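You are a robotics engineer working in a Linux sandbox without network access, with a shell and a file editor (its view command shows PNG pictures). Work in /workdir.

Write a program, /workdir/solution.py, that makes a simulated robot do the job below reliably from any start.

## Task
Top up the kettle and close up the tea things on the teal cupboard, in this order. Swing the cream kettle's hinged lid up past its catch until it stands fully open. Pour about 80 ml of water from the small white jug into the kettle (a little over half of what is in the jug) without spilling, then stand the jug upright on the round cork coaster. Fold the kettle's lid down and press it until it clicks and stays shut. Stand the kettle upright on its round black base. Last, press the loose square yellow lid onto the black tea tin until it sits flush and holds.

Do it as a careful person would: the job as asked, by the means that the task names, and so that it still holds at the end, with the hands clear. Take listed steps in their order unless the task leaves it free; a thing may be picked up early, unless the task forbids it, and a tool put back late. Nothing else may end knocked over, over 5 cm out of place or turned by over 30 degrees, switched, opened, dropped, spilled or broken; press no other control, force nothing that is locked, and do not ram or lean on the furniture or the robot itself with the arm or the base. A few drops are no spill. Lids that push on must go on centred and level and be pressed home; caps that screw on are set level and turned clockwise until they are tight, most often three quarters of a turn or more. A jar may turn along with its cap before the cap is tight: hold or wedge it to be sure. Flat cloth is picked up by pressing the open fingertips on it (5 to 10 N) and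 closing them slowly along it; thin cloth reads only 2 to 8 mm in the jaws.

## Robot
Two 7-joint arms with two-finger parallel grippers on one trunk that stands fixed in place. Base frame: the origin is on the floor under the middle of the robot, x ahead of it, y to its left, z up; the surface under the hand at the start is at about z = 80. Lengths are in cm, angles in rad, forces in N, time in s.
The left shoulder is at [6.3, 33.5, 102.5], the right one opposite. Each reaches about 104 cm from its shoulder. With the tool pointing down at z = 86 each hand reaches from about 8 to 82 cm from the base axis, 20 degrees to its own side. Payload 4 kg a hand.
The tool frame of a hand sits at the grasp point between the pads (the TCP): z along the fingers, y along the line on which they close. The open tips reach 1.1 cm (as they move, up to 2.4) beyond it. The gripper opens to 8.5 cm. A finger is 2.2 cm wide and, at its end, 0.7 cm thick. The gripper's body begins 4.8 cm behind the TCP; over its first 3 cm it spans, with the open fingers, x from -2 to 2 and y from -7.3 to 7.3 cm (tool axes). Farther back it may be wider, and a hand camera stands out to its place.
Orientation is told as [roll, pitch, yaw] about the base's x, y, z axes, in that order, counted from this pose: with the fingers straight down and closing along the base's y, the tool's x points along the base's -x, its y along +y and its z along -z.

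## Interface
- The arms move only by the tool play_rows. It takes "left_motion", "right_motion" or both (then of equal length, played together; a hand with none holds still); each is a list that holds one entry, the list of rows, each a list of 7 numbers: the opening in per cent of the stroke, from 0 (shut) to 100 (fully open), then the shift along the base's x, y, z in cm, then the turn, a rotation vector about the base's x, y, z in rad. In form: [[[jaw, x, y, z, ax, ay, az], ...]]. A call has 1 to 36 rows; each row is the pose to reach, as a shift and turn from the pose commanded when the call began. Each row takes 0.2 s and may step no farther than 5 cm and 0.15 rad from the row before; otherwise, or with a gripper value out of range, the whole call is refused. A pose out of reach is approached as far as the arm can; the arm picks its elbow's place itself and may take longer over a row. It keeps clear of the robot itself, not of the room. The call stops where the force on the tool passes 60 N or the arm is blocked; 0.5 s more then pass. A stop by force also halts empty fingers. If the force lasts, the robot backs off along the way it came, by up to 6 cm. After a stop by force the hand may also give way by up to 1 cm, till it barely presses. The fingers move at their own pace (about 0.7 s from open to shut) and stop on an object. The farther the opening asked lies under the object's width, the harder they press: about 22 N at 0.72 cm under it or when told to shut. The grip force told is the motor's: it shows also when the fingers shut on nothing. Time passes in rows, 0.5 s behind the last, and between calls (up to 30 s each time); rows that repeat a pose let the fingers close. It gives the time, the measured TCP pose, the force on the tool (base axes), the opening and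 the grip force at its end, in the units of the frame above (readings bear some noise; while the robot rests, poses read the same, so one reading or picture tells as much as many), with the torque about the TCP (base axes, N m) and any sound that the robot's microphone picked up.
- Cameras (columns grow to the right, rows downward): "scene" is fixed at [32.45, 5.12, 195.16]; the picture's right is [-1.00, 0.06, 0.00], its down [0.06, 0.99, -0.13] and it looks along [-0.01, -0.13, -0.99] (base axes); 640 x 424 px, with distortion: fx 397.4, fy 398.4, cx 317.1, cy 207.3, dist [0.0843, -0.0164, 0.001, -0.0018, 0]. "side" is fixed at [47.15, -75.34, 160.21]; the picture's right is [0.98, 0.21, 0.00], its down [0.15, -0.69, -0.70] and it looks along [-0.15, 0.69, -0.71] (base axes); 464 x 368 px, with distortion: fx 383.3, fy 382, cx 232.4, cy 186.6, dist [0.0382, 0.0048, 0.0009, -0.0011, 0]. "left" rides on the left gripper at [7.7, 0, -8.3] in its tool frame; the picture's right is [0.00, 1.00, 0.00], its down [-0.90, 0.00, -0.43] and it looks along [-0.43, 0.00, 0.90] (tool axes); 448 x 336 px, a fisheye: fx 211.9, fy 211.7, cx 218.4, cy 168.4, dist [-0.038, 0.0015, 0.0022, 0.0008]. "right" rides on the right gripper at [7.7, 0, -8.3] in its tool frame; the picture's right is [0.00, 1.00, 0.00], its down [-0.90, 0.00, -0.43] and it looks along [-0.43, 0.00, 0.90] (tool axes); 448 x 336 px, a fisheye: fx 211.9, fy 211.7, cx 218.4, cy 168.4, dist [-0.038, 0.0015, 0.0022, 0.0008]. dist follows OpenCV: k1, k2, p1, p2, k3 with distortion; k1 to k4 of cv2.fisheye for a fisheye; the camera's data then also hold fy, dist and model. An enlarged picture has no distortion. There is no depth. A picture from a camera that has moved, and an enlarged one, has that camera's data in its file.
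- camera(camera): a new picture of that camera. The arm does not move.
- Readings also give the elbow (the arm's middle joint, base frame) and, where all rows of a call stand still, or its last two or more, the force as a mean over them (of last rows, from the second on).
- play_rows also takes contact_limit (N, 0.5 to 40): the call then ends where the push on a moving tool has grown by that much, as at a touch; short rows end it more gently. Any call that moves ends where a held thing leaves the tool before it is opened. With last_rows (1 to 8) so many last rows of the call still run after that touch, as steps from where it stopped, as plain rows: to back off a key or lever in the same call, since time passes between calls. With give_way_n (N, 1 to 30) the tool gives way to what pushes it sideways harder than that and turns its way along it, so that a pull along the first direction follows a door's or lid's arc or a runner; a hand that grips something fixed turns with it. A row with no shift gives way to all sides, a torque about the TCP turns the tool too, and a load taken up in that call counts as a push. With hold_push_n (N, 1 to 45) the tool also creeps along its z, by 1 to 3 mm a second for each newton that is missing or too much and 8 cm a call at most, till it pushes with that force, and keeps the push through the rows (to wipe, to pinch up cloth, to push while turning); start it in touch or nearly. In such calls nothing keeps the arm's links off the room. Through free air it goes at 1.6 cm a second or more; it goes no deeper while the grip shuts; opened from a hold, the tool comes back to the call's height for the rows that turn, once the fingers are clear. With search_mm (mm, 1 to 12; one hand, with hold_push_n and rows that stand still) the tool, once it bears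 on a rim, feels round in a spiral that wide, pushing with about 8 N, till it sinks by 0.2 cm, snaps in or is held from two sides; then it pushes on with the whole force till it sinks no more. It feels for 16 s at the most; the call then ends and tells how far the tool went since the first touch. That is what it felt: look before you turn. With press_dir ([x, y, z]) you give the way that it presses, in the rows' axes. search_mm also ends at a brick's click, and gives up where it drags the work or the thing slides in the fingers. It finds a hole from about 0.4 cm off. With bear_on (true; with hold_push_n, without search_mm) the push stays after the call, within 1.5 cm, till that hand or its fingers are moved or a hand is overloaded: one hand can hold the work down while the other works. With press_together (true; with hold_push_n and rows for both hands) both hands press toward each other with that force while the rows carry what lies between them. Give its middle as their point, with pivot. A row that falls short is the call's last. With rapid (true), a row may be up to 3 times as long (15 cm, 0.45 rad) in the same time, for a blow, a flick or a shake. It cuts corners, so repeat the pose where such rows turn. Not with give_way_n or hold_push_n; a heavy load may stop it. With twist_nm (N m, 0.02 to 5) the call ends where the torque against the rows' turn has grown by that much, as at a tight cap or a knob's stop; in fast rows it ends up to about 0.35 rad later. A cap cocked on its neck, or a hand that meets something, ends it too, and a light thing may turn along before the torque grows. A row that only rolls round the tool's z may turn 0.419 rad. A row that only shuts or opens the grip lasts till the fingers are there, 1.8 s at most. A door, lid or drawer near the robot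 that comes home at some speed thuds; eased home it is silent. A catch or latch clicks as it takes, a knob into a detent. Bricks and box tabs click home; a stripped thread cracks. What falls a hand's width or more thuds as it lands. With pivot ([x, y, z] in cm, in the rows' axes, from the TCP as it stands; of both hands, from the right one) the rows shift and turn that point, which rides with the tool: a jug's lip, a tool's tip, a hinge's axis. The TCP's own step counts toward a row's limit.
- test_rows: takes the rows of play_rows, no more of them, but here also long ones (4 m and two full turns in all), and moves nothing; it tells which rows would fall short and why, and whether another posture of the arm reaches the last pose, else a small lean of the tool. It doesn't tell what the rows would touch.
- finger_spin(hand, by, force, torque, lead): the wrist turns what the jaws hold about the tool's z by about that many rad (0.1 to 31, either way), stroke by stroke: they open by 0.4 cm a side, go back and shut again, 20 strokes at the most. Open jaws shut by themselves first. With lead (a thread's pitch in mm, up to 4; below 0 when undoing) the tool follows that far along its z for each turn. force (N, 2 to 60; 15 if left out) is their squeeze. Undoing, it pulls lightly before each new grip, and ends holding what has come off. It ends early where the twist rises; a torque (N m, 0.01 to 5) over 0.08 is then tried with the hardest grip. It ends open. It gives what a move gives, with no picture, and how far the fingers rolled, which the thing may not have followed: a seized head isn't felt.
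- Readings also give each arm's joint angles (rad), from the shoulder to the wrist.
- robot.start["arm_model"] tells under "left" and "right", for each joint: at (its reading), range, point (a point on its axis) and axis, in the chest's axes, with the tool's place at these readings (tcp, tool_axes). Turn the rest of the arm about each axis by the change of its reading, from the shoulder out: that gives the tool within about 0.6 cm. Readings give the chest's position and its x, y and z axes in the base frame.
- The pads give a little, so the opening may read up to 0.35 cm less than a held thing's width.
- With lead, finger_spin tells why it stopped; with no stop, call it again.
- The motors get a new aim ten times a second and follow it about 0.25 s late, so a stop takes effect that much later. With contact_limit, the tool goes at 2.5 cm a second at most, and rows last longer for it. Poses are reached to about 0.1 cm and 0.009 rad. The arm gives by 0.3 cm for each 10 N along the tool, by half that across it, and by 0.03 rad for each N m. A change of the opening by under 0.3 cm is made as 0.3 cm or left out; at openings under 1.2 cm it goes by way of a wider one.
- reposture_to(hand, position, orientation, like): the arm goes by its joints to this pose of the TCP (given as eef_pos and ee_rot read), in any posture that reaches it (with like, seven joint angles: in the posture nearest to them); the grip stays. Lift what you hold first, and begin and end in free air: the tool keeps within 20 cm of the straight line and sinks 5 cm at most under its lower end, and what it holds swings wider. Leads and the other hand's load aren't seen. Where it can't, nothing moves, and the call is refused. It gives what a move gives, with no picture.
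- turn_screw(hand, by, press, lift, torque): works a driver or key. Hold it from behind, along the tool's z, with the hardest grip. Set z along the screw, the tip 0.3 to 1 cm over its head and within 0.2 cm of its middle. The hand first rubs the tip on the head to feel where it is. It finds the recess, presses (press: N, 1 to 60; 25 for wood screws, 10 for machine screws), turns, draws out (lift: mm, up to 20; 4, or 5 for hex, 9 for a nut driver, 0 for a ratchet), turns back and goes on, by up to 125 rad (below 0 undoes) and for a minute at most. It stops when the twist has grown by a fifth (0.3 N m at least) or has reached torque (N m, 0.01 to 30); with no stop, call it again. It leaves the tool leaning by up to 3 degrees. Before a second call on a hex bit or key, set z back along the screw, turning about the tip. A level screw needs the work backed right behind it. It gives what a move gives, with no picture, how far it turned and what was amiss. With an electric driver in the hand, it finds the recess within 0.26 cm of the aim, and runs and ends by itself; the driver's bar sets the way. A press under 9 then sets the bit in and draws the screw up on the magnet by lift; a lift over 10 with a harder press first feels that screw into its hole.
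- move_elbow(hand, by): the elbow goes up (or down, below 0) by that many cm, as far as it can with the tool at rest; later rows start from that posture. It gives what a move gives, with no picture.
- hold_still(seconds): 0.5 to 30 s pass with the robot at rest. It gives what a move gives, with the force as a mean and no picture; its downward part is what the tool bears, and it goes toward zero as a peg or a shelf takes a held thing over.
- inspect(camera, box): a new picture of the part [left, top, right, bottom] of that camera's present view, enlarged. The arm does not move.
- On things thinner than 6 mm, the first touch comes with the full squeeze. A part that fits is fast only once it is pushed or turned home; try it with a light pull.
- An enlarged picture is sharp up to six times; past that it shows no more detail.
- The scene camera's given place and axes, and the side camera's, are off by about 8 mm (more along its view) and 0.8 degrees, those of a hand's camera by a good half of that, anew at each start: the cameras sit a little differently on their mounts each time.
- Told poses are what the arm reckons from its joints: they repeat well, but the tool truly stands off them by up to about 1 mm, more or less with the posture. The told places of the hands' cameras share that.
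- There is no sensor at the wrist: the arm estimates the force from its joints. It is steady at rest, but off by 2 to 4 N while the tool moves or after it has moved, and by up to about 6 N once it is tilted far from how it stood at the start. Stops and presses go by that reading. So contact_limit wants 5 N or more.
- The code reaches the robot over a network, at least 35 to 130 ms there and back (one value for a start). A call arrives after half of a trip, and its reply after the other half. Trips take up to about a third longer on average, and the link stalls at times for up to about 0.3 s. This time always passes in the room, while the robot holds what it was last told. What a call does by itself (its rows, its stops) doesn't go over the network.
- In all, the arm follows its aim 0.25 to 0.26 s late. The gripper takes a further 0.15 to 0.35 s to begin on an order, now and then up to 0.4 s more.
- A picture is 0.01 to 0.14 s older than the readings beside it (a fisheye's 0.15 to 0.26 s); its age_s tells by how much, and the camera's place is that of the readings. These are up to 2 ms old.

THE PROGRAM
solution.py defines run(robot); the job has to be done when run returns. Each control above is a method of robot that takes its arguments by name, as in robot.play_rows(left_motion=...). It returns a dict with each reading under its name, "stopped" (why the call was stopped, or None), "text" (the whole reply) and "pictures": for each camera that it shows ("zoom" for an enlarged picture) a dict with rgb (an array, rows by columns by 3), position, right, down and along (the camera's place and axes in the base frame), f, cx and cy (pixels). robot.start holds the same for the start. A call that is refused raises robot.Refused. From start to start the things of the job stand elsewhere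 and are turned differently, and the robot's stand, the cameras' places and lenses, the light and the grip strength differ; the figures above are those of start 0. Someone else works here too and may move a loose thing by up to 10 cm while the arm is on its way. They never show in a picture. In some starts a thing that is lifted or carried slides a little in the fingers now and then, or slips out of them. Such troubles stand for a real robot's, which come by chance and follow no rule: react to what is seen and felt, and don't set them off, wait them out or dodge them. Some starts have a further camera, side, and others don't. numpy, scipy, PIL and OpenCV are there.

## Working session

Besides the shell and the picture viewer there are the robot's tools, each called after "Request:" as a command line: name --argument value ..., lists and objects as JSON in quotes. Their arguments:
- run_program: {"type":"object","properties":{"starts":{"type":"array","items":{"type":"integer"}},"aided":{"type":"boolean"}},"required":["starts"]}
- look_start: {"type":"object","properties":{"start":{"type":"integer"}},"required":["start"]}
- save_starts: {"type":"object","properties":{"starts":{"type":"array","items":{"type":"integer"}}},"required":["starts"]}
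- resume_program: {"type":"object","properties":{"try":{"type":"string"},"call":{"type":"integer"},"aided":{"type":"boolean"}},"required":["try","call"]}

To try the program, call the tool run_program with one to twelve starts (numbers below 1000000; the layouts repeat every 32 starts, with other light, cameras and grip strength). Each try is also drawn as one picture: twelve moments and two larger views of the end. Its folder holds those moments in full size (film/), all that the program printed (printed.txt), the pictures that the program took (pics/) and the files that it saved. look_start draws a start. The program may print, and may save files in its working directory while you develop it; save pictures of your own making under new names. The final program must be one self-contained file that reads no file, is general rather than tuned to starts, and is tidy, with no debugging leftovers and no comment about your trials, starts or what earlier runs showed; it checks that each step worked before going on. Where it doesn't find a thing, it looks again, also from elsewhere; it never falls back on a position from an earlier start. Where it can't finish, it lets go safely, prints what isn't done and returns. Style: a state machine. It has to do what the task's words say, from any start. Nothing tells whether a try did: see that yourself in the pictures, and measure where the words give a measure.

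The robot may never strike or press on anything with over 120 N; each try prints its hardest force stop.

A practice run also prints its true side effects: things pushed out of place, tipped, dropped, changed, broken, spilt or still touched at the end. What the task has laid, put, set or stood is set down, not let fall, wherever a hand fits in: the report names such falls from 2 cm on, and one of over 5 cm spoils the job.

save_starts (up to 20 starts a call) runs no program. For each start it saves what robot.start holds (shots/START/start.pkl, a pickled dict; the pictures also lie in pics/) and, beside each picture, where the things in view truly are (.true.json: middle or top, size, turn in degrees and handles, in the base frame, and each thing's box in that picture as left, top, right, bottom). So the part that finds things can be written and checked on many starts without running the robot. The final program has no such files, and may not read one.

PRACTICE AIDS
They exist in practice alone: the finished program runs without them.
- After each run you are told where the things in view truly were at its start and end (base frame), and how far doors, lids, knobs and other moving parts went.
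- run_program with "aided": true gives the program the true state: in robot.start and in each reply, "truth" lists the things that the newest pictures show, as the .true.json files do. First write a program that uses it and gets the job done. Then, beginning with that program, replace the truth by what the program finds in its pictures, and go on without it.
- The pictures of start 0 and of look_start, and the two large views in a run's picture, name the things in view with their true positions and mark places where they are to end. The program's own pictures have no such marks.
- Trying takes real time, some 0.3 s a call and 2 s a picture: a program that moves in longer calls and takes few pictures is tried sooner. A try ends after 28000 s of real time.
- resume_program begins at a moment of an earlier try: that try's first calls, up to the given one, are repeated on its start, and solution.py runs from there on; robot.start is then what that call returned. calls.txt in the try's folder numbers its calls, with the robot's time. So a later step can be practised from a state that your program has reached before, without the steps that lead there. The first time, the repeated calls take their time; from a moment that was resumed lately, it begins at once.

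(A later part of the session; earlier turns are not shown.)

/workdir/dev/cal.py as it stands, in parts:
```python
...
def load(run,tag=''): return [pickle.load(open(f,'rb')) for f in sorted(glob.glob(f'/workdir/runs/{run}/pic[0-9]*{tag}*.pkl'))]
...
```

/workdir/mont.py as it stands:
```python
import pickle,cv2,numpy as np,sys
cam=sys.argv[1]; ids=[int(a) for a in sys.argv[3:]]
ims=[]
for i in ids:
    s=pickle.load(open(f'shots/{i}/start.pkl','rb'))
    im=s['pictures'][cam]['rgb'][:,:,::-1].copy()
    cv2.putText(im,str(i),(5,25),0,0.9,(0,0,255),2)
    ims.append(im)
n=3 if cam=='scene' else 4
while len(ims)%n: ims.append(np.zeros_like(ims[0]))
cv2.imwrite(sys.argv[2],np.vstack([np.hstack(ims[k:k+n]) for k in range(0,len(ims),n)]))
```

```bash
cd /workdir; cat src/f_eyes.py; cat src/c_options.py
```

```text
# ----------------------------------------------------------------------------- looking

# For each thing: the point to look at, the radius round it that has to be seen, and from how far.
SIGHTS = {"kettle": ((2.5, 0, 18), 8, 28), "jug": ((1.8, 0, 7), 4.5, 23), "coaster": ((0, 0, 0.6), 4, 25),
          "base": ((0, 0, 2), 6.5, 28), "tin": ((0, 0, 11), 4, 19), "lid": ((0, 0, 1.5), 4, 20)}
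# The slants to look from, with their costs.
FROM_ABOVE, ASLANT = ((0, 0), (0.2, 0.6), (0.4, 1.8), (0.6, 4)), ((0.5, 0), (0.42, 0.7), (0.58, 1))
# By about how much each thing may swivel between the pads and rock.
PLAY = {"kettle": (0.22, 0.015), "jug": (0.1, 0.1), "lid": (0.1, 0.015)}
LEAST_SUPPORT, FAR_SUPPORT, LEAST_POINTS = 0.35, 0.28, 16


class Eyes:
    """Finds and measures the things with the hands' cameras."""

    def __init__(self, world, planner, controls):
        self.world, self.planner, self.controls = world, planner, controls
        self.mounts = {hand: CAMERA_MOUNT for hand in SIDES}
        self.lenses, self.last_view = {}, None

    def shape(self, name):
        if name == "kettle" and self.world.kettle_open:
            return SHAPES["open kettle"]
        return SHAPES["laden base" if name == "base" and self.world.bears("base") else name]

    def others(self, name=None):
        return [piece for other in SIGHTS if other != name and other in self.world.poses
                for piece in pieces_of(self.shape(other), self.world.poses[other])]

    def view(self, hand, picture):
        tool = self.controls.pose(hand)
        return View(picture, tool @ self.mounts[hand], robot_pieces(self.planner, hand, tool, self.controls.gap(hand)))

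    def picture(self, hand):
        self.lenses[hand] = self.controls.call("camera", camera=hand)["pictures"][hand]
        return self.view(hand, self.lenses[hand])

    def enlarge(self, hand, box):
        return self.controls.call("inspect", camera=hand, box=[int(edge) for edge in box])["pictures"]["zoom"]

    def close_up(self, hand, name, margin):
        """An enlarged picture of what a hand's camera can see of a thing, or None if that is too little."""
        whole, pose = self.view(hand, self.lenses[hand]), self.world.poses[name]
        points = apply(pose, whole.outline(self.shape(name), pose, self.others(name))[0])
        if len(points) < LEAST_POINTS:
            return None
        pixels = whole.project(points)
        margins = margin * whole.focal / np.linalg.norm(points - whole.eye, axis=1, keepdims=True)
        low, high = (pixels - margins).min(axis=0), (pixels + margins).max(axis=0)
        reach = np.clip((high - low) / 2, 25, 125)
        middle = np.clip((low + high) / 2, reach, whole.size - reach)
        self.last_view = self.view(hand, self.enlarge(hand, np.r_[middle - reach, middle + reach]))
        return self.last_view

    def calibrate(self, hand):
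        """Find how the camera sits on its mount from where it sees the pads of the open fingers."""
        tool = self.controls.pose(hand)
        views = [View(self.enlarge(hand, box), tool @ self.mounts[hand]) for box in PAD_BOXES]
        self.mounts[hand] = fit_mount(views, tool, self.mounts[hand])

    def survey(self, outward):
        """Look over the whole top, from the parked hands and from that far to each side, and take stock."""
        for hand in SIDES:
            self.controls.park(hand)
            if hand not in self.lenses:
                self.calibrate(hand)
        views = []
        for hand in SIDES:
            self.controls.travel(hand, overview_options(hand, outward))
            views.append(self.picture(hand))
            self.controls.park(hand)
            views.append(self.picture(hand))
        self.take_stock(views)

    def take_stock(self, views):
        """Find the cupboard's top and what stands on it."""
        xs, ys = np.arange(10, 100, 0.5), np.arange(-70, 70, 0.5)
        spots = np.stack(np.meshgrid(xs, ys, [TABLE], indexing="ij"), axis=-1)[:, :, 0]
        bare = teal_share(views, spots, []) > 0.1
        across = bare.sum(axis=0) > 30
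        if across.sum() < 60:
            raise Unseen("the cupboard cannot be found")
        wall = self.world.wall = 1.45 + np.median([xs[np.flatnonzero(column)[-1]] for column in bare.T[across]])
        first, last = ys[across][[0, -1]]
        places = [standing(x, y) for x in np.arange(wall - CUPBOARD_DEPTH + 4, wall, 9)
                  for y in np.arange(first + 6, last, 9)]
        for name in ("kettle", "base", "lid", "coaster", "tin", "jug"):
            if not self.find(name, views, places):
                raise Unseen(f"the {name} cannot be found")
        sockets = [shift(wall, y, z) @ turn(y=-np.pi / 2) for y in np.arange(first - 9, last + 10, 9) for z in (90, 99)]
        self.world.poses["plug"] = shift(*scan(views, SHAPES["plug"], sockets, 4.8, STILL, self.others())[0][:3, 3])

        self.world.poses.pop("clutter", None)
        inside = np.outer((xs > wall - CUPBOARD_DEPTH + 3) & (xs < wall - 3), (ys > first + 1) & (ys < last - 1))
        unexplained = inside & (self.world.room(spots + (0, 0, 0.3), 0.0, on_table=True) > 1.5)
        self.world.clutter = cylinders_over(spots, unexplained & (teal_share(views, spots, self.others()) < 0.4))
        if self.world.clutter:
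            self.world.poses["clutter"] = standing(0, 0)

    def find(self, name, views, places):
        """Search for a thing on the top and on its seat, and tell whether it was found. A covered seat stays put."""
        poses, shape, others = self.world.poses, self.shape(name), self.others(name)
        if name in ("tin", "base") and self.world.bears(name):
            return True

        def vacant(place):
            return name in ("kettle", "base") or np.linalg.norm((place - poses["kettle"])[:2, 3]) > 9

        under, height = SEATS.get(name, (None, 0))
        fits = search(views, shape, places, others, vacant)
        if under in poses:
            fits += search(views, shape, [standing(*poses[under][:2, 3], 0, TABLE + height)], others, vacant)
        if name in poses and vacant(poses[name]):
            fits.append(locate(views, shape, standing(*poses[name][:2, 3], yaw_of(poses[name])), others))
        found = max(fits, key=merit)
        found = self.with_lid_checked(name, views, found)
        if found.support > LEAST_SUPPORT:
            poses[name] = self.settled(name, found.pose)
        return found.support > LEAST_SUPPORT

    def with_lid_checked(self, name, views, found):
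        """For the kettle, the better fit of the two with its lid open and shut."""
        if name == "kettle":
            guess = found.pose if found.support > LEAST_SUPPORT else self.world.poses.get(name, found.pose)
            other_shape = SHAPES["kettle" if self.world.kettle_open else "open kettle"]
            rival = locate(views, other_shape, guess, self.others(name))
            if rival.support > max(found.support, LEAST_SUPPORT) + 0.1:
                self.world.kettle_open, found = not self.world.kettle_open, rival
        return found

    def settled(self, name, pose):
        """The jug's pose at the height of what it stands on."""
        if name != "jug":
            return pose
        on_coaster = np.linalg.norm((pose - self.world.poses["coaster"])[:2, 3]) < 5
        return standing(*pose[:2, 3], yaw_of(pose), TABLE + on_coaster * SEATS["jug"][1])

    def study(self, name, hand=None, slants=FROM_ABOVE):
        """Go where a thing is seen well and measure it. Gives the hand that looked."""
        point, radius, distance = SIGHTS[name]
        point = apply(self.world.poses[name], point)
        outline = point + radius * np.c_[np.cos(circle(6)), np.sin(circle(6)), np.zeros(6)]
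        options = [Option(poses, cost + 12 * self.world.hidden(apply(poses[0], CAMERA_MOUNT[:3, 3]), outline, [name]))
                   for poses, cost, _ in look_options(point, distance, slants)]
        route = self.planner.insist(lambda: cheapest_first(
            route for hand in ([hand] if hand else SIDES)
            for route in self.planner.routes(hand, options, 8.5, tight=1.5, keep=40, tries=5)), f"look at the {name}")
        self.controls.openings[route.hand] = 8.5
        self.controls.move(route.hand, route.way, BRISK, rest=2)
        view = self.close_up(route.hand, name, 1.5)
        if not view:
            raise Unseen(f"the {name} is hidden")
        found = locate([view], self.shape(name), self.world.poses[name], self.others(name))
        self.accept(name, self.with_lid_checked(name, [view], found))
        return route.hand

    def accept(self, name, found):
        if found.support < LEAST_SUPPORT:
            raise Unseen(f"the {name} is no longer where it was")
        self.world.poses[name] = self.settled(name, found.pose)

    def remeasure(self, name, hand):
        """Measure a thing from where a hand is, and tell whether it is in view from there."""
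        view = self.close_up(hand, name, 1.5)
        if view:
            self.accept(name, relocate([view], self.shape(name), self.world.poses[name], self.others(name)))
        return view is not None

    def confirm(self, name, hand):
        """Measure a thing from where a hand is. If it is hidden, the other hand checks from afar that it is there."""
        view = None if self.remeasure(name, hand) else self.close_up(OTHER[hand], name, 1.5)
        if view and locate([view], self.shape(name), self.world.poses[name], self.others(name)).support < FAR_SUPPORT:
            raise Unseen(f"the {name} is no longer where it was")

    def find_base(self, hand):
        """Measure the base from where a hand has seen the kettle on it, and tell whether it was found.

        The kettle's weight on a taut cord can have pulled the base toward the plug.
        """
        poses, views = self.world.poses, [view for view in (self.last_view, self.close_up(hand, "base", 1.5)) if view]
        toward = unit((poses["plug"] - poses["base"])[:2, 3])
        for pull in (0, 2.5):
            found = relocate(views, self.shape("base"), shift(*pull * toward) @ poses["base"], self.others("base"))
            if found.support > LEAST_SUPPORT and found.count >= LEAST_POINTS / 2:
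                self.accept("base", found)
                return True
        return False

    def hold_on(self, name, hand):
        """The tool's pose in the frame of the thing that it holds. The other hand sees best how the kettle hangs."""
        poses, tool, (swivel, rock) = self.world.poses, self.controls.pose(hand), PLAY[name]
        far = name == "kettle" and self.close_up(OTHER[hand], name, 3.0)
        if far:
            found = locate_held([far], self.shape(name), poses[name], tool, swivel, rock)
            if found.support > LEAST_SUPPORT:
                poses[name] = turn(*rotation_between(poses[name], found.pose), about=tool[:3, 3]) @ poses[name]
                swivel = 0.02
        view = self.close_up(hand, name, 0.3)
        if view:
            found = locate_held([view], self.shape(name), poses[name], tool, swivel, rock)
            if found.support < LEAST_SUPPORT:
                raise Unseen(f"the {name} does not lie in the fingers as it should")
            poses[name] = found.pose
        return inverse(poses[name]) @ tool


# ----------------------------------------------------------------------------- ways of doing each step

HINGE, KNOB, KNOB_TOP, LID_SWING = (6.1, 0, 19.9), (-1.35, 0, 22.25), 22.75, np.radians(82)
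KETTLE_TOE, KETTLE_HANG, KETTLE_LIFT = (-7.3, 0, 0), np.radians(33), 3.5
JUG_LIP, POUR_END = (-3.95, 0, 10), np.radians(80)
STAND_OFF = 9.0


def backed(pose, distance=STAND_OFF):
    return pose @ shift(z=-distance)


def knob_pose(swing, camera_side, leans, sideways):
    """The tool on the knob of the lid at that angle, in the kettle's frame."""
    part = swing / LID_SWING
    lean = (leans[0] + part * (leans[1] - leans[0]), sideways * (0.35 + 0.65 * part))
    return tool_at(apply(turn(y=swing, about=HINGE), KNOB), camera_side, lean, beyond=1.55 + 0.3 * abs(sideways))


def swing_options(kettle, opening):
    """Take the knob, swing the lid along its arc and draw back."""
    angles = np.linspace(0, LID_SWING, 13)[::1 if opening else -1]
    for side, first, last, sideways in product((0, np.pi), (-0.25, 0, 0.25), (-0.2, 0, 0.25, 0.5), (0, -0.25, 0.25)):
        arc = [kettle @ knob_pose(angle, side, (first, last), sideways) for angle in angles]
        yield Option([backed(arc[0], 5)] + arc + [backed(arc[-1], 5)], 2 * abs(first) + abs(last) + 6 * abs(sideways))


def press_options(point):
    """Press down on a point with the tips of the shut fingers."""
    for side, (size, toward) in product(circle(12), [(0, 0)] + list(product((0.15, 0.3), circle(6)))):
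        touch = tool_at(point, side, size * np.array([np.cos(toward), np.sin(toward)]), beyond=2.4)
        yield Option([shift(z=3) @ touch, touch], 5 * size)


def put_options(hold, stands, lift):
    """Lower a held thing onto one of the stands and draw the hand back. hold is the tool in the thing's frame."""
    for stand, cost in stands:
        yield Option([shift(z=lift) @ stand @ hold, stand @ hold, backed(stand @ hold, 6)], cost, (stand, 0))


def take_options(stands, holds, lift):
    """Reach for a thing by one of the holds and lift it."""
    for (stand, extra), (hold, cost) in product(stands, holds):
        pose = stand @ hold
        yield Option([backed(pose), pose, shift(z=lift) @ pose], cost + extra, (stand, hold))


# From above round the neck, to move the upright jug.
JUG_TOP_HOLDS = [(turn(z=side + off) @ tool_at((0, 0, 8.8), 0, (lean, 0)), 4 * abs(lean) + abs(off))
                 for side in (0, np.pi) for off in (0, -0.5, 0.5) for lean in (0, -0.2, 0.2, -0.4, 0.4)]
# From the side with one finger through the handle: the jug cannot swivel between the pads as it pours.
JUG_SIDE_HOLDS = [(tool_at((0, 0, 6.15), -side * np.pi / 2, (0, side * lean)), cost)
                  for side in (-1, 1) for lean, cost in ((1.0, 0), (1.15, 0.1), (1.3, 0.3), (0.88, 0.8))]
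KETTLE_HOLDS = [(tool_at((8.3, 0, 18.3 if abs(lean) < 0.3 else 18.7), side, (lean, 0)), 2 * abs(lean - 0.25))
                for side in (0, np.pi) for lean in (0.25, 0.5, 0.75, 0, -0.2, -0.4)]
LID_HOLDS = [(turn(z=side) @ tool_at((0, 0, 1.45 + 1.1 * abs(lean)), 0, (lean, 0)), 3 * abs(lean))
             for side in circle(4) for lean in (0, -0.2, 0.2, -0.4, 0.4)]


def pouring_jug(mouth, tilt, height):
    """The jug at that tilt, its lip over the kettle's mouth, which is a pose with x toward the jug."""
    back = np.interp(tilt, (0, 0.45, 0.8, 1.1), (5.0, 3.5, 2.5, 2.0))
    rise = max(height, np.interp(tilt, (0, 0.45, 0.8, 1.1), (12.5, 10.0, 6.5, 4.0)))
    return mouth @ shift(back, 0, rise) @ turn(y=-tilt) @ shift(*-np.array(JUG_LIP))


def pour_options(kettle, hold, heights=(4.0, 5.5, 7.0)):
    for side, off, height in product(circle(24), (0.5, 2.0), heights):
        mouth = kettle @ shift(-off, 0, 19.7) @ turn(z=side)
        tilts = np.linspace(0, POUR_END, 9)
        poses = [pouring_jug(mouth, tilt, height) @ hold for tilt in np.r_[tilts, tilts[-2::-1]]]
        yield Option(poses, 0.6 * (height - 4.0) + 0.5 * off, (mouth, height))


def rocking(kettle, hold, hanging=None, hang=KETTLE_HANG, drag=0.0, swing=0.0):
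    """The tool while it rocks the kettle over its toe to the angle at which it hangs, dragging and swinging it.

    A kettle that leans is righted on the way, and its handle may swivel between the pads from hold to hanging.
    """
    righted = standing(*kettle[:2, 3], yaw_of(kettle), kettle[2, 3])
    return [blend(kettle, righted, part) @ turn(z=swing * max(0, 1.2 * part - 0.2), about=KETTLE_TOE)
            @ shift(drag * part) @ turn(y=-part * hang, about=KETTLE_TOE)
            @ (hold if hanging is None else blend(hold, hanging, part))
            for part in np.linspace(0, 1, 7)]


def kettle_take_options(kettle):
    """Take the kettle by its handle, rock it over and lift it. On the bare top it may be dragged and swung too."""
    drags, swings = ((0, 5, 10), (0, -0.5, 0.5)) if kettle[2, 3] < TABLE + 0.5 else ((0,), (0,))
    for (hold, cost), drag, swing in product(KETTLE_HOLDS, drags, swings):
        rock = rocking(kettle, hold, drag=drag, swing=swing)
        poses = [backed(rock[0], 6)] + rock + [shift(z=KETTLE_LIFT) @ rock[-1]]
        yield Option(poses, cost + 0.1 * abs(drag - 5) + 2 * abs(swing), (kettle, hold))


def kettle_put_options(hold, hang, stands):
    """Lower the hanging kettle onto its toe and rock it down."""
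    for (stand, cost), swivel in product(stands, (0, -0.25, 0.25)):
        rock = rocking(stand, hold @ turn(y=swivel), hold, hang)[::-1]
        poses = [shift(z=TABLE + KETTLE_LIFT - stand[2, 3]) @ rock[0]] + rock + [backed(rock[-1], 4)]
        yield Option(poses, cost + 12 * abs(swivel), (stand, swivel))


def sliding(start, goal, long_way, lead):
    """The kettle's poses as it slides from start to goal. With lead, it turns earlier or later than it moves."""
    angle = yaw_of(goal @ inverse(start))
    angle -= long_way * np.sign(angle) * 2 * np.pi
    parts = np.linspace(0, 1, 13)
    moved, turned = (np.clip(parts * (1 + abs(lead)) - max(0, sign * lead), 0, 1) for sign in (1, -1))
    return np.array([shift(*move * (goal[:3, 3] - start[:3, 3])) @ start @ turn(z=part * angle)
                     for move, part in zip(moved, turned)])


def look_options(point, distance, slants):
    """Have a point in front of the camera and clear of the fingers, seen at one of the slants from straight above."""
    for (slant, cost), toward, side in product(slants, circle(8), circle(8)):
        if slant or not toward:
            sight = tool_at(point, side, slant * np.array([np.cos(toward), np.sin(toward)]))
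            for off in (0.0, 0.2):
                yield Option([sight @ shift(z=-distance) @ turn(y=off) @ shift(-7.7, 0, 8.4)], cost + off)


def overview_options(hand, outward):
    """High over the cupboard, the camera on the far side and looking down."""
    for x, camera in product((38, 34), (0, -0.4, 0.4)):
        yield Option([tool_at((x, SIDES[hand] * outward, 116), camera, (-0.55, 0))], abs(camera) + (38 - x) / 8)
```

```bash
cd /workdir; ls runs | tail -8; ls runs/051* ; for s in 210 200; do echo == $s; cat runs/051*/*$s*/printed.txt 2>/dev/null | head -40; done; cat build.sh; ls dev
```

```text
051_start186
051_start187
051_start188
051_start189
051_start190
051_start191
051_start200
051_start210
runs/051_start182:
calls.txt
film
film.png
pics
printed.txt
solution.py

runs/051_start183:
calls.txt
film
film.png
pics
printed.txt
solution.py

runs/051_start184:
calls.txt
film
film.png
pics
printed.txt
solution.py

runs/051_start185:
calls.txt
film
film.png
pics
printed.txt
solution.py

runs/051_start186:
calls.txt
film
film.png
pics
printed.txt
solution.py

runs/051_start187:
calls.txt
film
film.png
pics
printed.txt
solution.py

runs/051_start188:
calls.txt
film
film.png
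pics
printed.txt
solution.py

runs/051_start189:
calls.txt
film
film.png
pics
printed.txt
solution.py

runs/051_start190:
calls.txt
film
film.png
pics
printed.txt
solution.py

runs/051_start191:
calls.txt
film
film.png
pics
printed.txt
solution.py

runs/051_start200:
calls.txt
film
film.png
pics
printed.txt
solution.py

runs/051_start210:
calls.txt
film
film.png
pics
printed.txt
solution.py
== 210
== 200
#!/bin/bash
# build.sh [dev files...] : concatenates the sources, then any development add-ons
cd /workdir; cat src/[a-z]_*.py "$@" > solution.py; python -m py_compile solution.py && wc -l solution.py
__pycache__
aided.py
aided_old.py
base178.py
basetest.py
cal.py
cord.py
dbg1.py
dbg2.py
dbg3.py
dbg4.py
ed.py
fake.py
fit.py
go.sh
ikfit.py
lib.py
lidrep.py
meas.py
mont.py
pl.sh
plan_test.py
plan_test2.py
plan_test3.py
plough.py
prof.py
r_go.py
r_lid.py
r_lid2.py
r_plan.py
r_pour.py
regress.py
run_aided.py
shove.py
show.py
spy.py
stats1.py
sum.sh
t_meas.py
t_mount.py
t_one.py
t_over.py
t_shape.py
t_stock.py
vt.py
x1.py
x2.py
x3.py
x4.py
x5.py
x6.py
x7.py
x8.py
```

```bash
cd /workdir; for s in 210 200 186; do echo == $s; cat runs/051_start$s/printed.txt; done; cat runs/047_start178/printed.txt; cat runs/047_start176/printed.txt; ls runs | grep -E 'start(3|35|67|99|8|40|72|104|200|16|48|80|112|176|18|50|82|114|178|210)$'
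```

```text
== 210
Poured: 81 of 140 ml
Poured: 81 of 140 ml
check_kettle: the base is no longer where it was
check_kettle: the base is no longer where it was
check_kettle: the base is no longer where it was
check_kettle: the base is no longer where it was
move_kettle: the base is no longer where it was
The kettle stands 0.8 cm off the middle of its base and leans by 5 deg
press_lid: the yellow lid has not snapped home
press_lid: the yellow lid has not snapped home
Done: the kettle's lid clicked shut and the tin's lid snapped home
== 200
Poured: 81 of 141 ml
The kettle stands 1.0 cm off the middle of its base and leans by 5 deg
Done: the kettle's lid clicked shut and the tin's lid snapped home
== 186
Poured: 78 of 140 ml
The kettle stands 0.5 cm off the middle of its base and leans by 0 deg
Done: the kettle's lid clicked shut and the tin's lid snapped home
arrange: the thing slipped out of the fingers
Poured: 81 of 140 ml
Poured: 81 of 140 ml
check_kettle: the base is no longer where it was
check_kettle: the base is no longer where it was
check_kettle: the base is no longer where it was
check_kettle: the base is no longer where it was
move_kettle: found no way to lift the kettle
Not done: standing the kettle on its base; pressing the lid onto the tin; the last check
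Poured: 85 of 140 ml
Done: the kettle's lid clicked shut and the tin's lid snapped home
012_start3
012_start8
015_start16
016_start16
017_start16
017_start3
018_start16
018_start18
018_start3
018_start8
020_start35
023_start67
023_start72
023_start80
023_start82
032_start67
032_start72
032_start80
032_start82
033_start72
034_start82
039_start104
039_start112
039_start114
039_start99
047_start176
047_start178
048_start112
049_start112
050_start104
051_start200
051_start210
```

View /workdir/runs/051_start186/film.png

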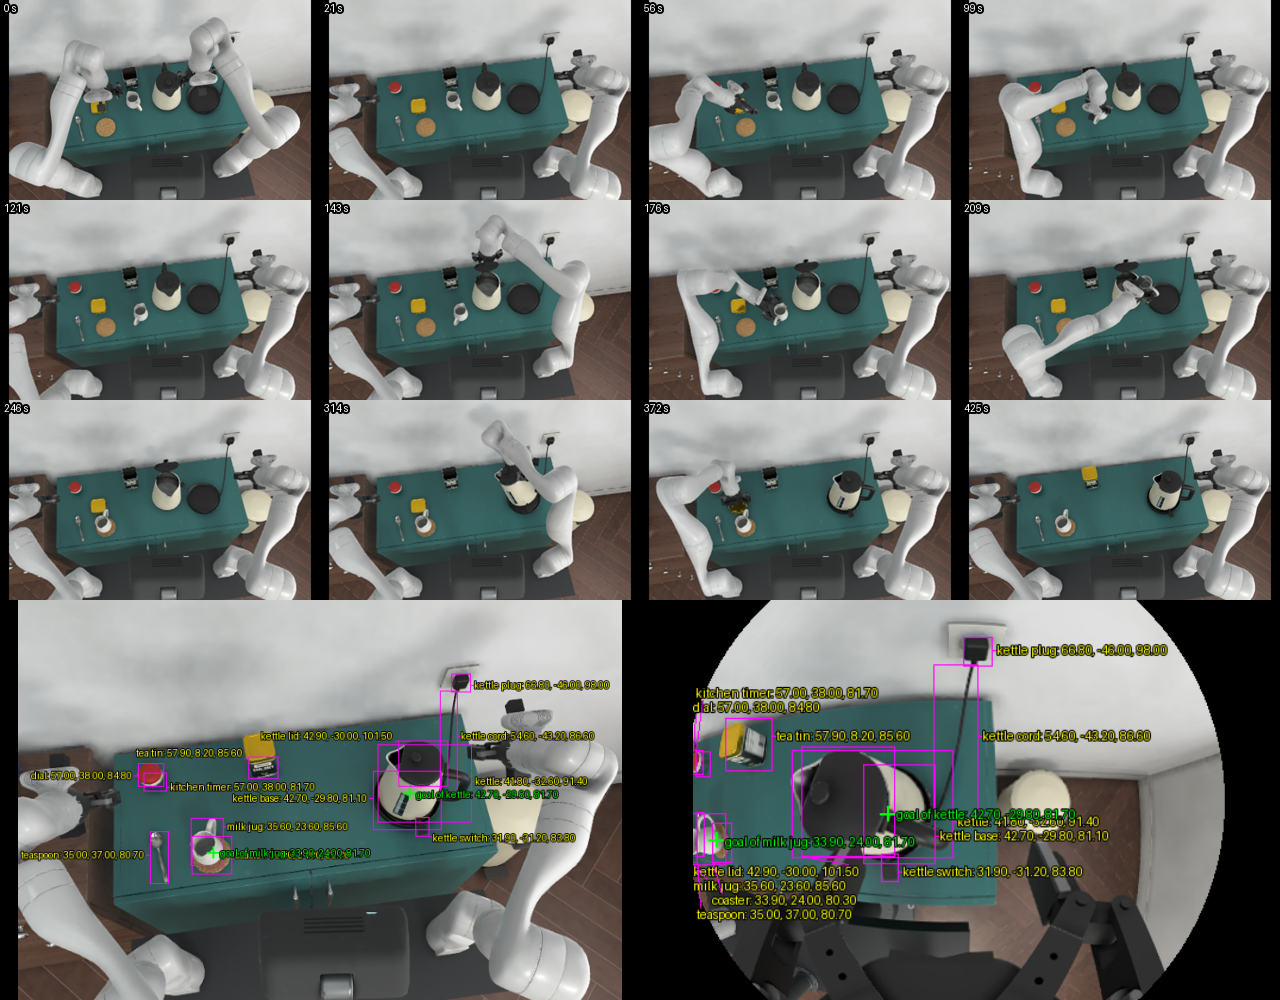

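```bash
cd /workdir; ls runs/051_start186/pics | tail -8; cat dev/mont.py; cat dev/cord.py | head -60; cat dev/plough.py; cat dev/shove.py; ls shots | tr '\n' ' '
```

```text
202_zoom.json
202_zoom.png
213_zoom.json
213_zoom.png
217_zoom.json
217_zoom.png
218_zoom.json
218_zoom.png
import sys
from PIL import Image, ImageDraw
out, d, *names = sys.argv[1:]
W=480
ims=[]
for n in names:
    im=Image.open(f"{d}/pics/{n}.png").convert("RGB")
    im.thumbnail((W,W)) if max(im.size)>W else None
    if max(im.size)<W:
        s=W/max(im.size); im=im.resize((int(im.width*s),int(im.height*s)))
    ImageDraw.Draw(im).text((4,4),n,fill=(255,0,0))
    ims.append(im)
c=3
r=(len(ims)+c-1)//c
M=Image.new("RGB",(c*W,r*W))
for i,im in enumerate(ims): M.paste(im,((i%c)*W,(i//c)*W))
M.save(out)
import sys; sys.path.insert(0,'/workdir/dev'); sys.path.insert(0,'/workdir')
from meas import *
from tab import truth
ims=[]
for i in range(32):
    s=pickle.load(open(f'shots/{i}/start.pkl','rb')); T=truth(i); B=A(*T['electric kettle base']['top']); c=Cam(s['pictures']['scene'])
    g=np.arange(-22,22,.2); X,Y=np.meshgrid(B[0]+g+5,B[1]-g-3); P=np.stack([X,Y,np.full_like(X,81)],-1); uv=c.proj(P).astype(np.float32)
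    im=cv2.remap(c.rgb,uv[...,0],uv[...,1],cv2.INTER_CUBIC)[...,::-1]; im=(255*(im/255.)**.6).astype(np.uint8).copy()
    y=D(T['electric kettle base']['yaw']); cv2.circle(im,(int(85+np.cos(y)*45),int(95-np.sin(y)*45)),3,(0,0,255),-1)
    cv2.putText(im,'%d'%i,(3,14),0,.5,(0,0,255),1); ims.append(im)
    print(i,B[:2],T['electric kettle base']['yaw'],T.get('kettle cord',{}).get('centre'),T.get('kettle plug',{}).get('centre'))
sheet(ims,'v/a.png',8)


def sweeping(stand, hold, hanging, hang, reach):
    def tilt(d):
        cross=min((d*d+8.6**2-7.4**2)/(2*d),d+7.3) if d>0 else 7.3
        return np.arctan(0.6/(cross-d+7.3))
    ways=[(reach,t) for t in np.linspace(hang,tilt(reach),5)]+[(d,tilt(d)) for d in np.linspace(reach,0,7)[1:]]+[(0,0)]
    return [stand@shift(d)@turn(y=-t,about=KETTLE_TOE)@blend(hold,hanging,t/hang) for d,t in ways]
def kettle_put_options(hold, hang, stands):
    for (stand, cost), swivel in product(stands, (0, -0.25, 0.25)):
        rock = sweeping(stand, hold @ turn(y=swivel), hold, hang, REACH)
        poses = [shift(z=TABLE + KETTLE_LIFT - stand[2, 3]) @ rock[0]] + rock + [backed(rock[-1], 4)]
        yield Option(poses, cost + 12 * abs(swivel), (stand, swivel))
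_seats=Choices.seats
def seats(s,name):
    if name!='kettle': return _seats(s,name)
    p=s.world.poses['base']
    return [(standing(*p[:2,3],np.radians(YAW+d),TABLE+1.7),abs(d)/10) for d in range(-40,41,5)]
Choices.seats=seats
_lower=Job.lower
def lower(s,stand,swivel=0.):
    if s.held!='kettle': return _lower(s,stand,swivel)
    log('stand',pp(stand),swivel)
    rock=sweeping(stand,s.hold@turn(y=swivel),s.hold,s.hang(),REACH); c=s.controls; h=s.hand
    def show():
        r=c.readings; s.eyes.enlarge(h,(110,20,330,240)); T=s.eyes.truth
        log('  f',np.round(r[h+'_wrist_force'],1),[(n,T[n].get('centre',T[n].get('top')),T[n].get('yaw'),T[n].get('tilt')) for n in('kettle','kettle base') if n in T and n in s.eyes.fresh])
    c.move(h,[shift(z=.8)@rock[0]],GENTLE); c.move(h,rock[:5],CREEP,rest=2); show()
    c.move(h,rock[5:7],CREEP,rest=2); show()
    c.move(h,rock[7:9],CREEP,rest=2); show()
    c.move(h,rock[9:11],CREEP,rest=2); show()
    way=np.array([np.cos(np.radians(ON)),np.sin(np.radians(ON)),0])
    for k in (1.5,3):
        c.move(h,[shift(*k*way)@shift(z=-.2)@rock[-2]],CREEP,rest=2); show()
    stand=shift(*3*way)@stand; s.world.poses['base']=shift(*3*way)@s.world.poses['base']
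    c.move(h,[shift(*3*way)@shift(z=-.2)@rock[-1]],FEEL,contact_limit=9)
    s.world.poses['kettle']=stand; s.let_go(*RELEASES['kettle'])
Job.lower=lower
def check_kettle(s):
    s.study('kettle',ASLANT); s.eyes.picture(s.hand)
    with suppress(Trouble): s.study('base',ASLANT)
    s.eyes.picture(s.hand); s.park(); s.eyes.picture('right'); return 'done'
Job.check_kettle=check_kettle

# development: falsifies the belief, as if a thing had been moved
SpyEyes=Eyes
class Eyes(SpyEyes):
    done=set(); rng=None
    def shove(s,name,key):
        if s.rng is None: s.rng=np.random.default_rng(int(1e3*s.world.poses['jug'][0,3]))
        if key in s.done or s.world.poses[name][2,3]>80.3 or s.world.bears(name): return
        s.done.add(key)
        if s.rng.random()>.42: return
        for _ in range(200):
            a,d=s.rng.uniform(0,6.3),s.rng.uniform(1.8,10); P=shift(d*np.cos(a),d*np.sin(a))@s.world.poses[name]@turn(z=s.rng.uniform(-.4,.4))
            C=np.array(s.world.cylinders(name)); c=apply(P,C[:,:3]*(1,1,0)); c[:,2]=80.3
            if s.world.room(c,C[:,2],{name:np.True_},np.True_).min()>1 and P[0,3]>s.world.wall-38 and abs(P[1,3])<45:
                s.world.poses[name]=P; log('  SHOVE',key,'%.1f'%d,pp(P)); return
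    def study(s,name,*a):
        st=s.job.state; s.shove(name,('before',st,name)); h=super().study(name,*a); s.shove(name,('after',st,name)); return h
MOST_VISITS=12
0 1 10 11 12 13 14 15 16 17 18 19 2 20 21 22 23 24 25 26 27 28 29 3 30 31 4 5 6 7 8 9 
```

```bash
cd /workdir; python dev/mont.py v/m.png runs/051_start186 213_zoom 217_zoom 218_zoom; python - <<'E'
from PIL import Image
import json,glob
ims=[]
for s in (3,8,16,18,10):
    im=Image.open(f'shots/{s}/pics/000_scene.png').convert('RGB')
    t=json.load(open(f'shots/{s}/pics/000_scene.true.json'))
    T=t if isinstance(t,list) else t.get('things',t)
    for e in T:
        if any(k in e['name'] for k in('base','cord','plug')) or e['name']=='electric kettle' or e['name']=='kettle':
            print(s,{k:v for k,v in e.items()})
E
```

```text
3 {'name': 'kettle', 'centre': [47.6, -10.2, 89.8], 'size': [21.9, 15.6, 19.6], 'yaw': 163.0, 'tilt': 0, 'foot_top_z': [80.0, 99.6], 'handles': [[38.7, -7.4, 91.3]], 'box': [201, 192, 314, 274]}
3 {'name': 'electric kettle base', 'top': [58.4, -33.6, 81.9], 'size': [2.0, 2.0], 'yaw': 179.0}
8 {'name': 'kettle', 'centre': [56.4, -19.9, 89.8], 'size': [21.9, 15.6, 19.6], 'yaw': -56.0, 'tilt': 0, 'foot_top_z': [80.0, 99.6], 'handles': [[61.6, -27.7, 91.3]], 'box': [168, 211, 256, 280]}
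8 {'name': 'electric kettle base', 'top': [54.9, -44.0, 81.9], 'size': [2.0, 2.0], 'yaw': 168.0}
16 {'name': 'kettle', 'centre': [39.5, -11.0, 89.8], 'size': [21.9, 15.6, 19.6], 'yaw': -96.0, 'tilt': 0, 'foot_top_z': [80.0, 99.6], 'handles': [[38.4, -20.3, 91.3]], 'box': [226, 152, 270, 253]}
16 {'name': 'electric kettle base', 'top': [52.5, -35.1, 81.7], 'size': [2.0, 2.0], 'yaw': -177.0}
18 {'name': 'kettle', 'centre': [59.0, -11.0, 89.8], 'size': [21.9, 15.6, 19.6], 'yaw': 96.0, 'tilt': 0, 'foot_top_z': [80.0, 99.6], 'handles': [[58.0, -1.7, 91.3]], 'box': [305, 270, 383, 345]}
18 {'name': 'electric kettle base', 'top': [59.9, -39.0, 81.8], 'size': [2.0, 2.0], 'yaw': 142.0}
10 {'name': 'kettle', 'centre': [55.8, -15.8, 89.8], 'size': [21.9, 15.6, 19.6], 'yaw': 28.0, 'tilt': 0, 'foot_top_z': [80.0, 99.6], 'handles': [[64.0, -11.5, 91.3]], 'box': [340, 213, 424, 267]}
10 {'name': 'electric kettle base', 'top': [51.3, -39.3, 81.9], 'size': [2.0, 2.0], 'yaw': -135.0}
```

View /workdir/v/m.png

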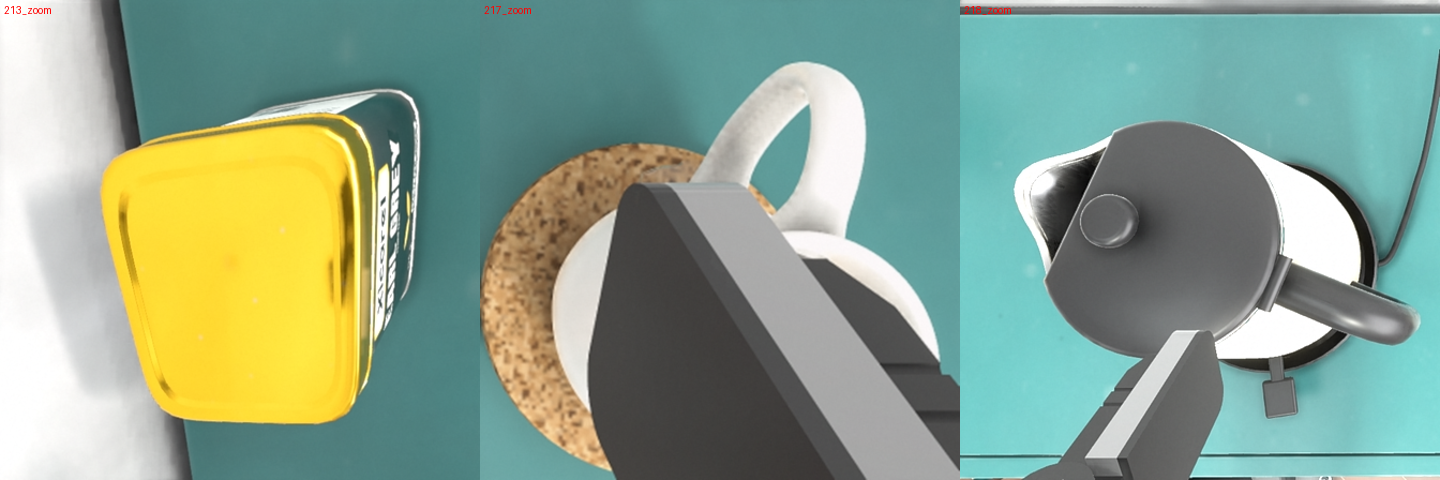

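```bash
cd /workdir; for r in 051_start210 051_start200 047_start176 047_start178 039_start99; do echo $r; ls runs/$r/film | tr '\n' ' '; echo; done; python - <<'E'
from PIL import Image, ImageDraw
import glob
M=Image.new('RGB',(1280,2*424))
for i,r in enumerate(['051_start210','051_start200','047_start176','039_start99']):
    f=sorted(glob.glob(f'runs/{r}/film/*'))
    im=Image.open(f[1]).convert('RGB'); print(f[1],im.size)
    im=im.resize((640,424)); ImageDraw.Draw(im).text((5,5),r,fill=(255,0,0))
    M.paste(im,((i%2)*640,(i//2)*424))
M.save('v/m.png')
E
```

```text
051_start210
00_0s.png 01_60s.png 02_98s.png 03_141s.png 04_184s.png 05_259s.png 06_324s.png 07_448s.png 08_554s.png 09_776s.png 10_917s.png 11_1027s.png 
051_start200
00_0s.png 01_16s.png 02_59s.png 03_90s.png 04_114s.png 05_138s.png 06_172s.png 07_205s.png 08_248s.png 09_294s.png 10_368s.png 11_421s.png 
047_start176
00_0s.png 01_22s.png 02_56s.png 03_95s.png 04_118s.png 05_143s.png 06_168s.png 07_200s.png 08_236s.png 09_302s.png 10_358s.png 11_408s.png 
047_start178
00_0s.png 01_30s.png 02_80s.png 03_105s.png 04_152s.png 05_207s.png 06_257s.png 07_325s.png 08_407s.png 09_480s.png 10_632s.png 11_773s.png 
039_start99
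00_0s.png 01_21s.png 02_53s.png 03_82s.png 04_106s.png 05_135s.png 06_160s.png 07_192s.png 08_231s.png 09_273s.png 10_325s.png 11_383s.png 
runs/051_start210/film/01_60s.png (640, 400)
runs/051_start200/film/01_16s.png (640, 400)
runs/047_start176/film/01_22s.png (640, 400)
runs/039_start99/film/01_21s.png (640, 400)
```

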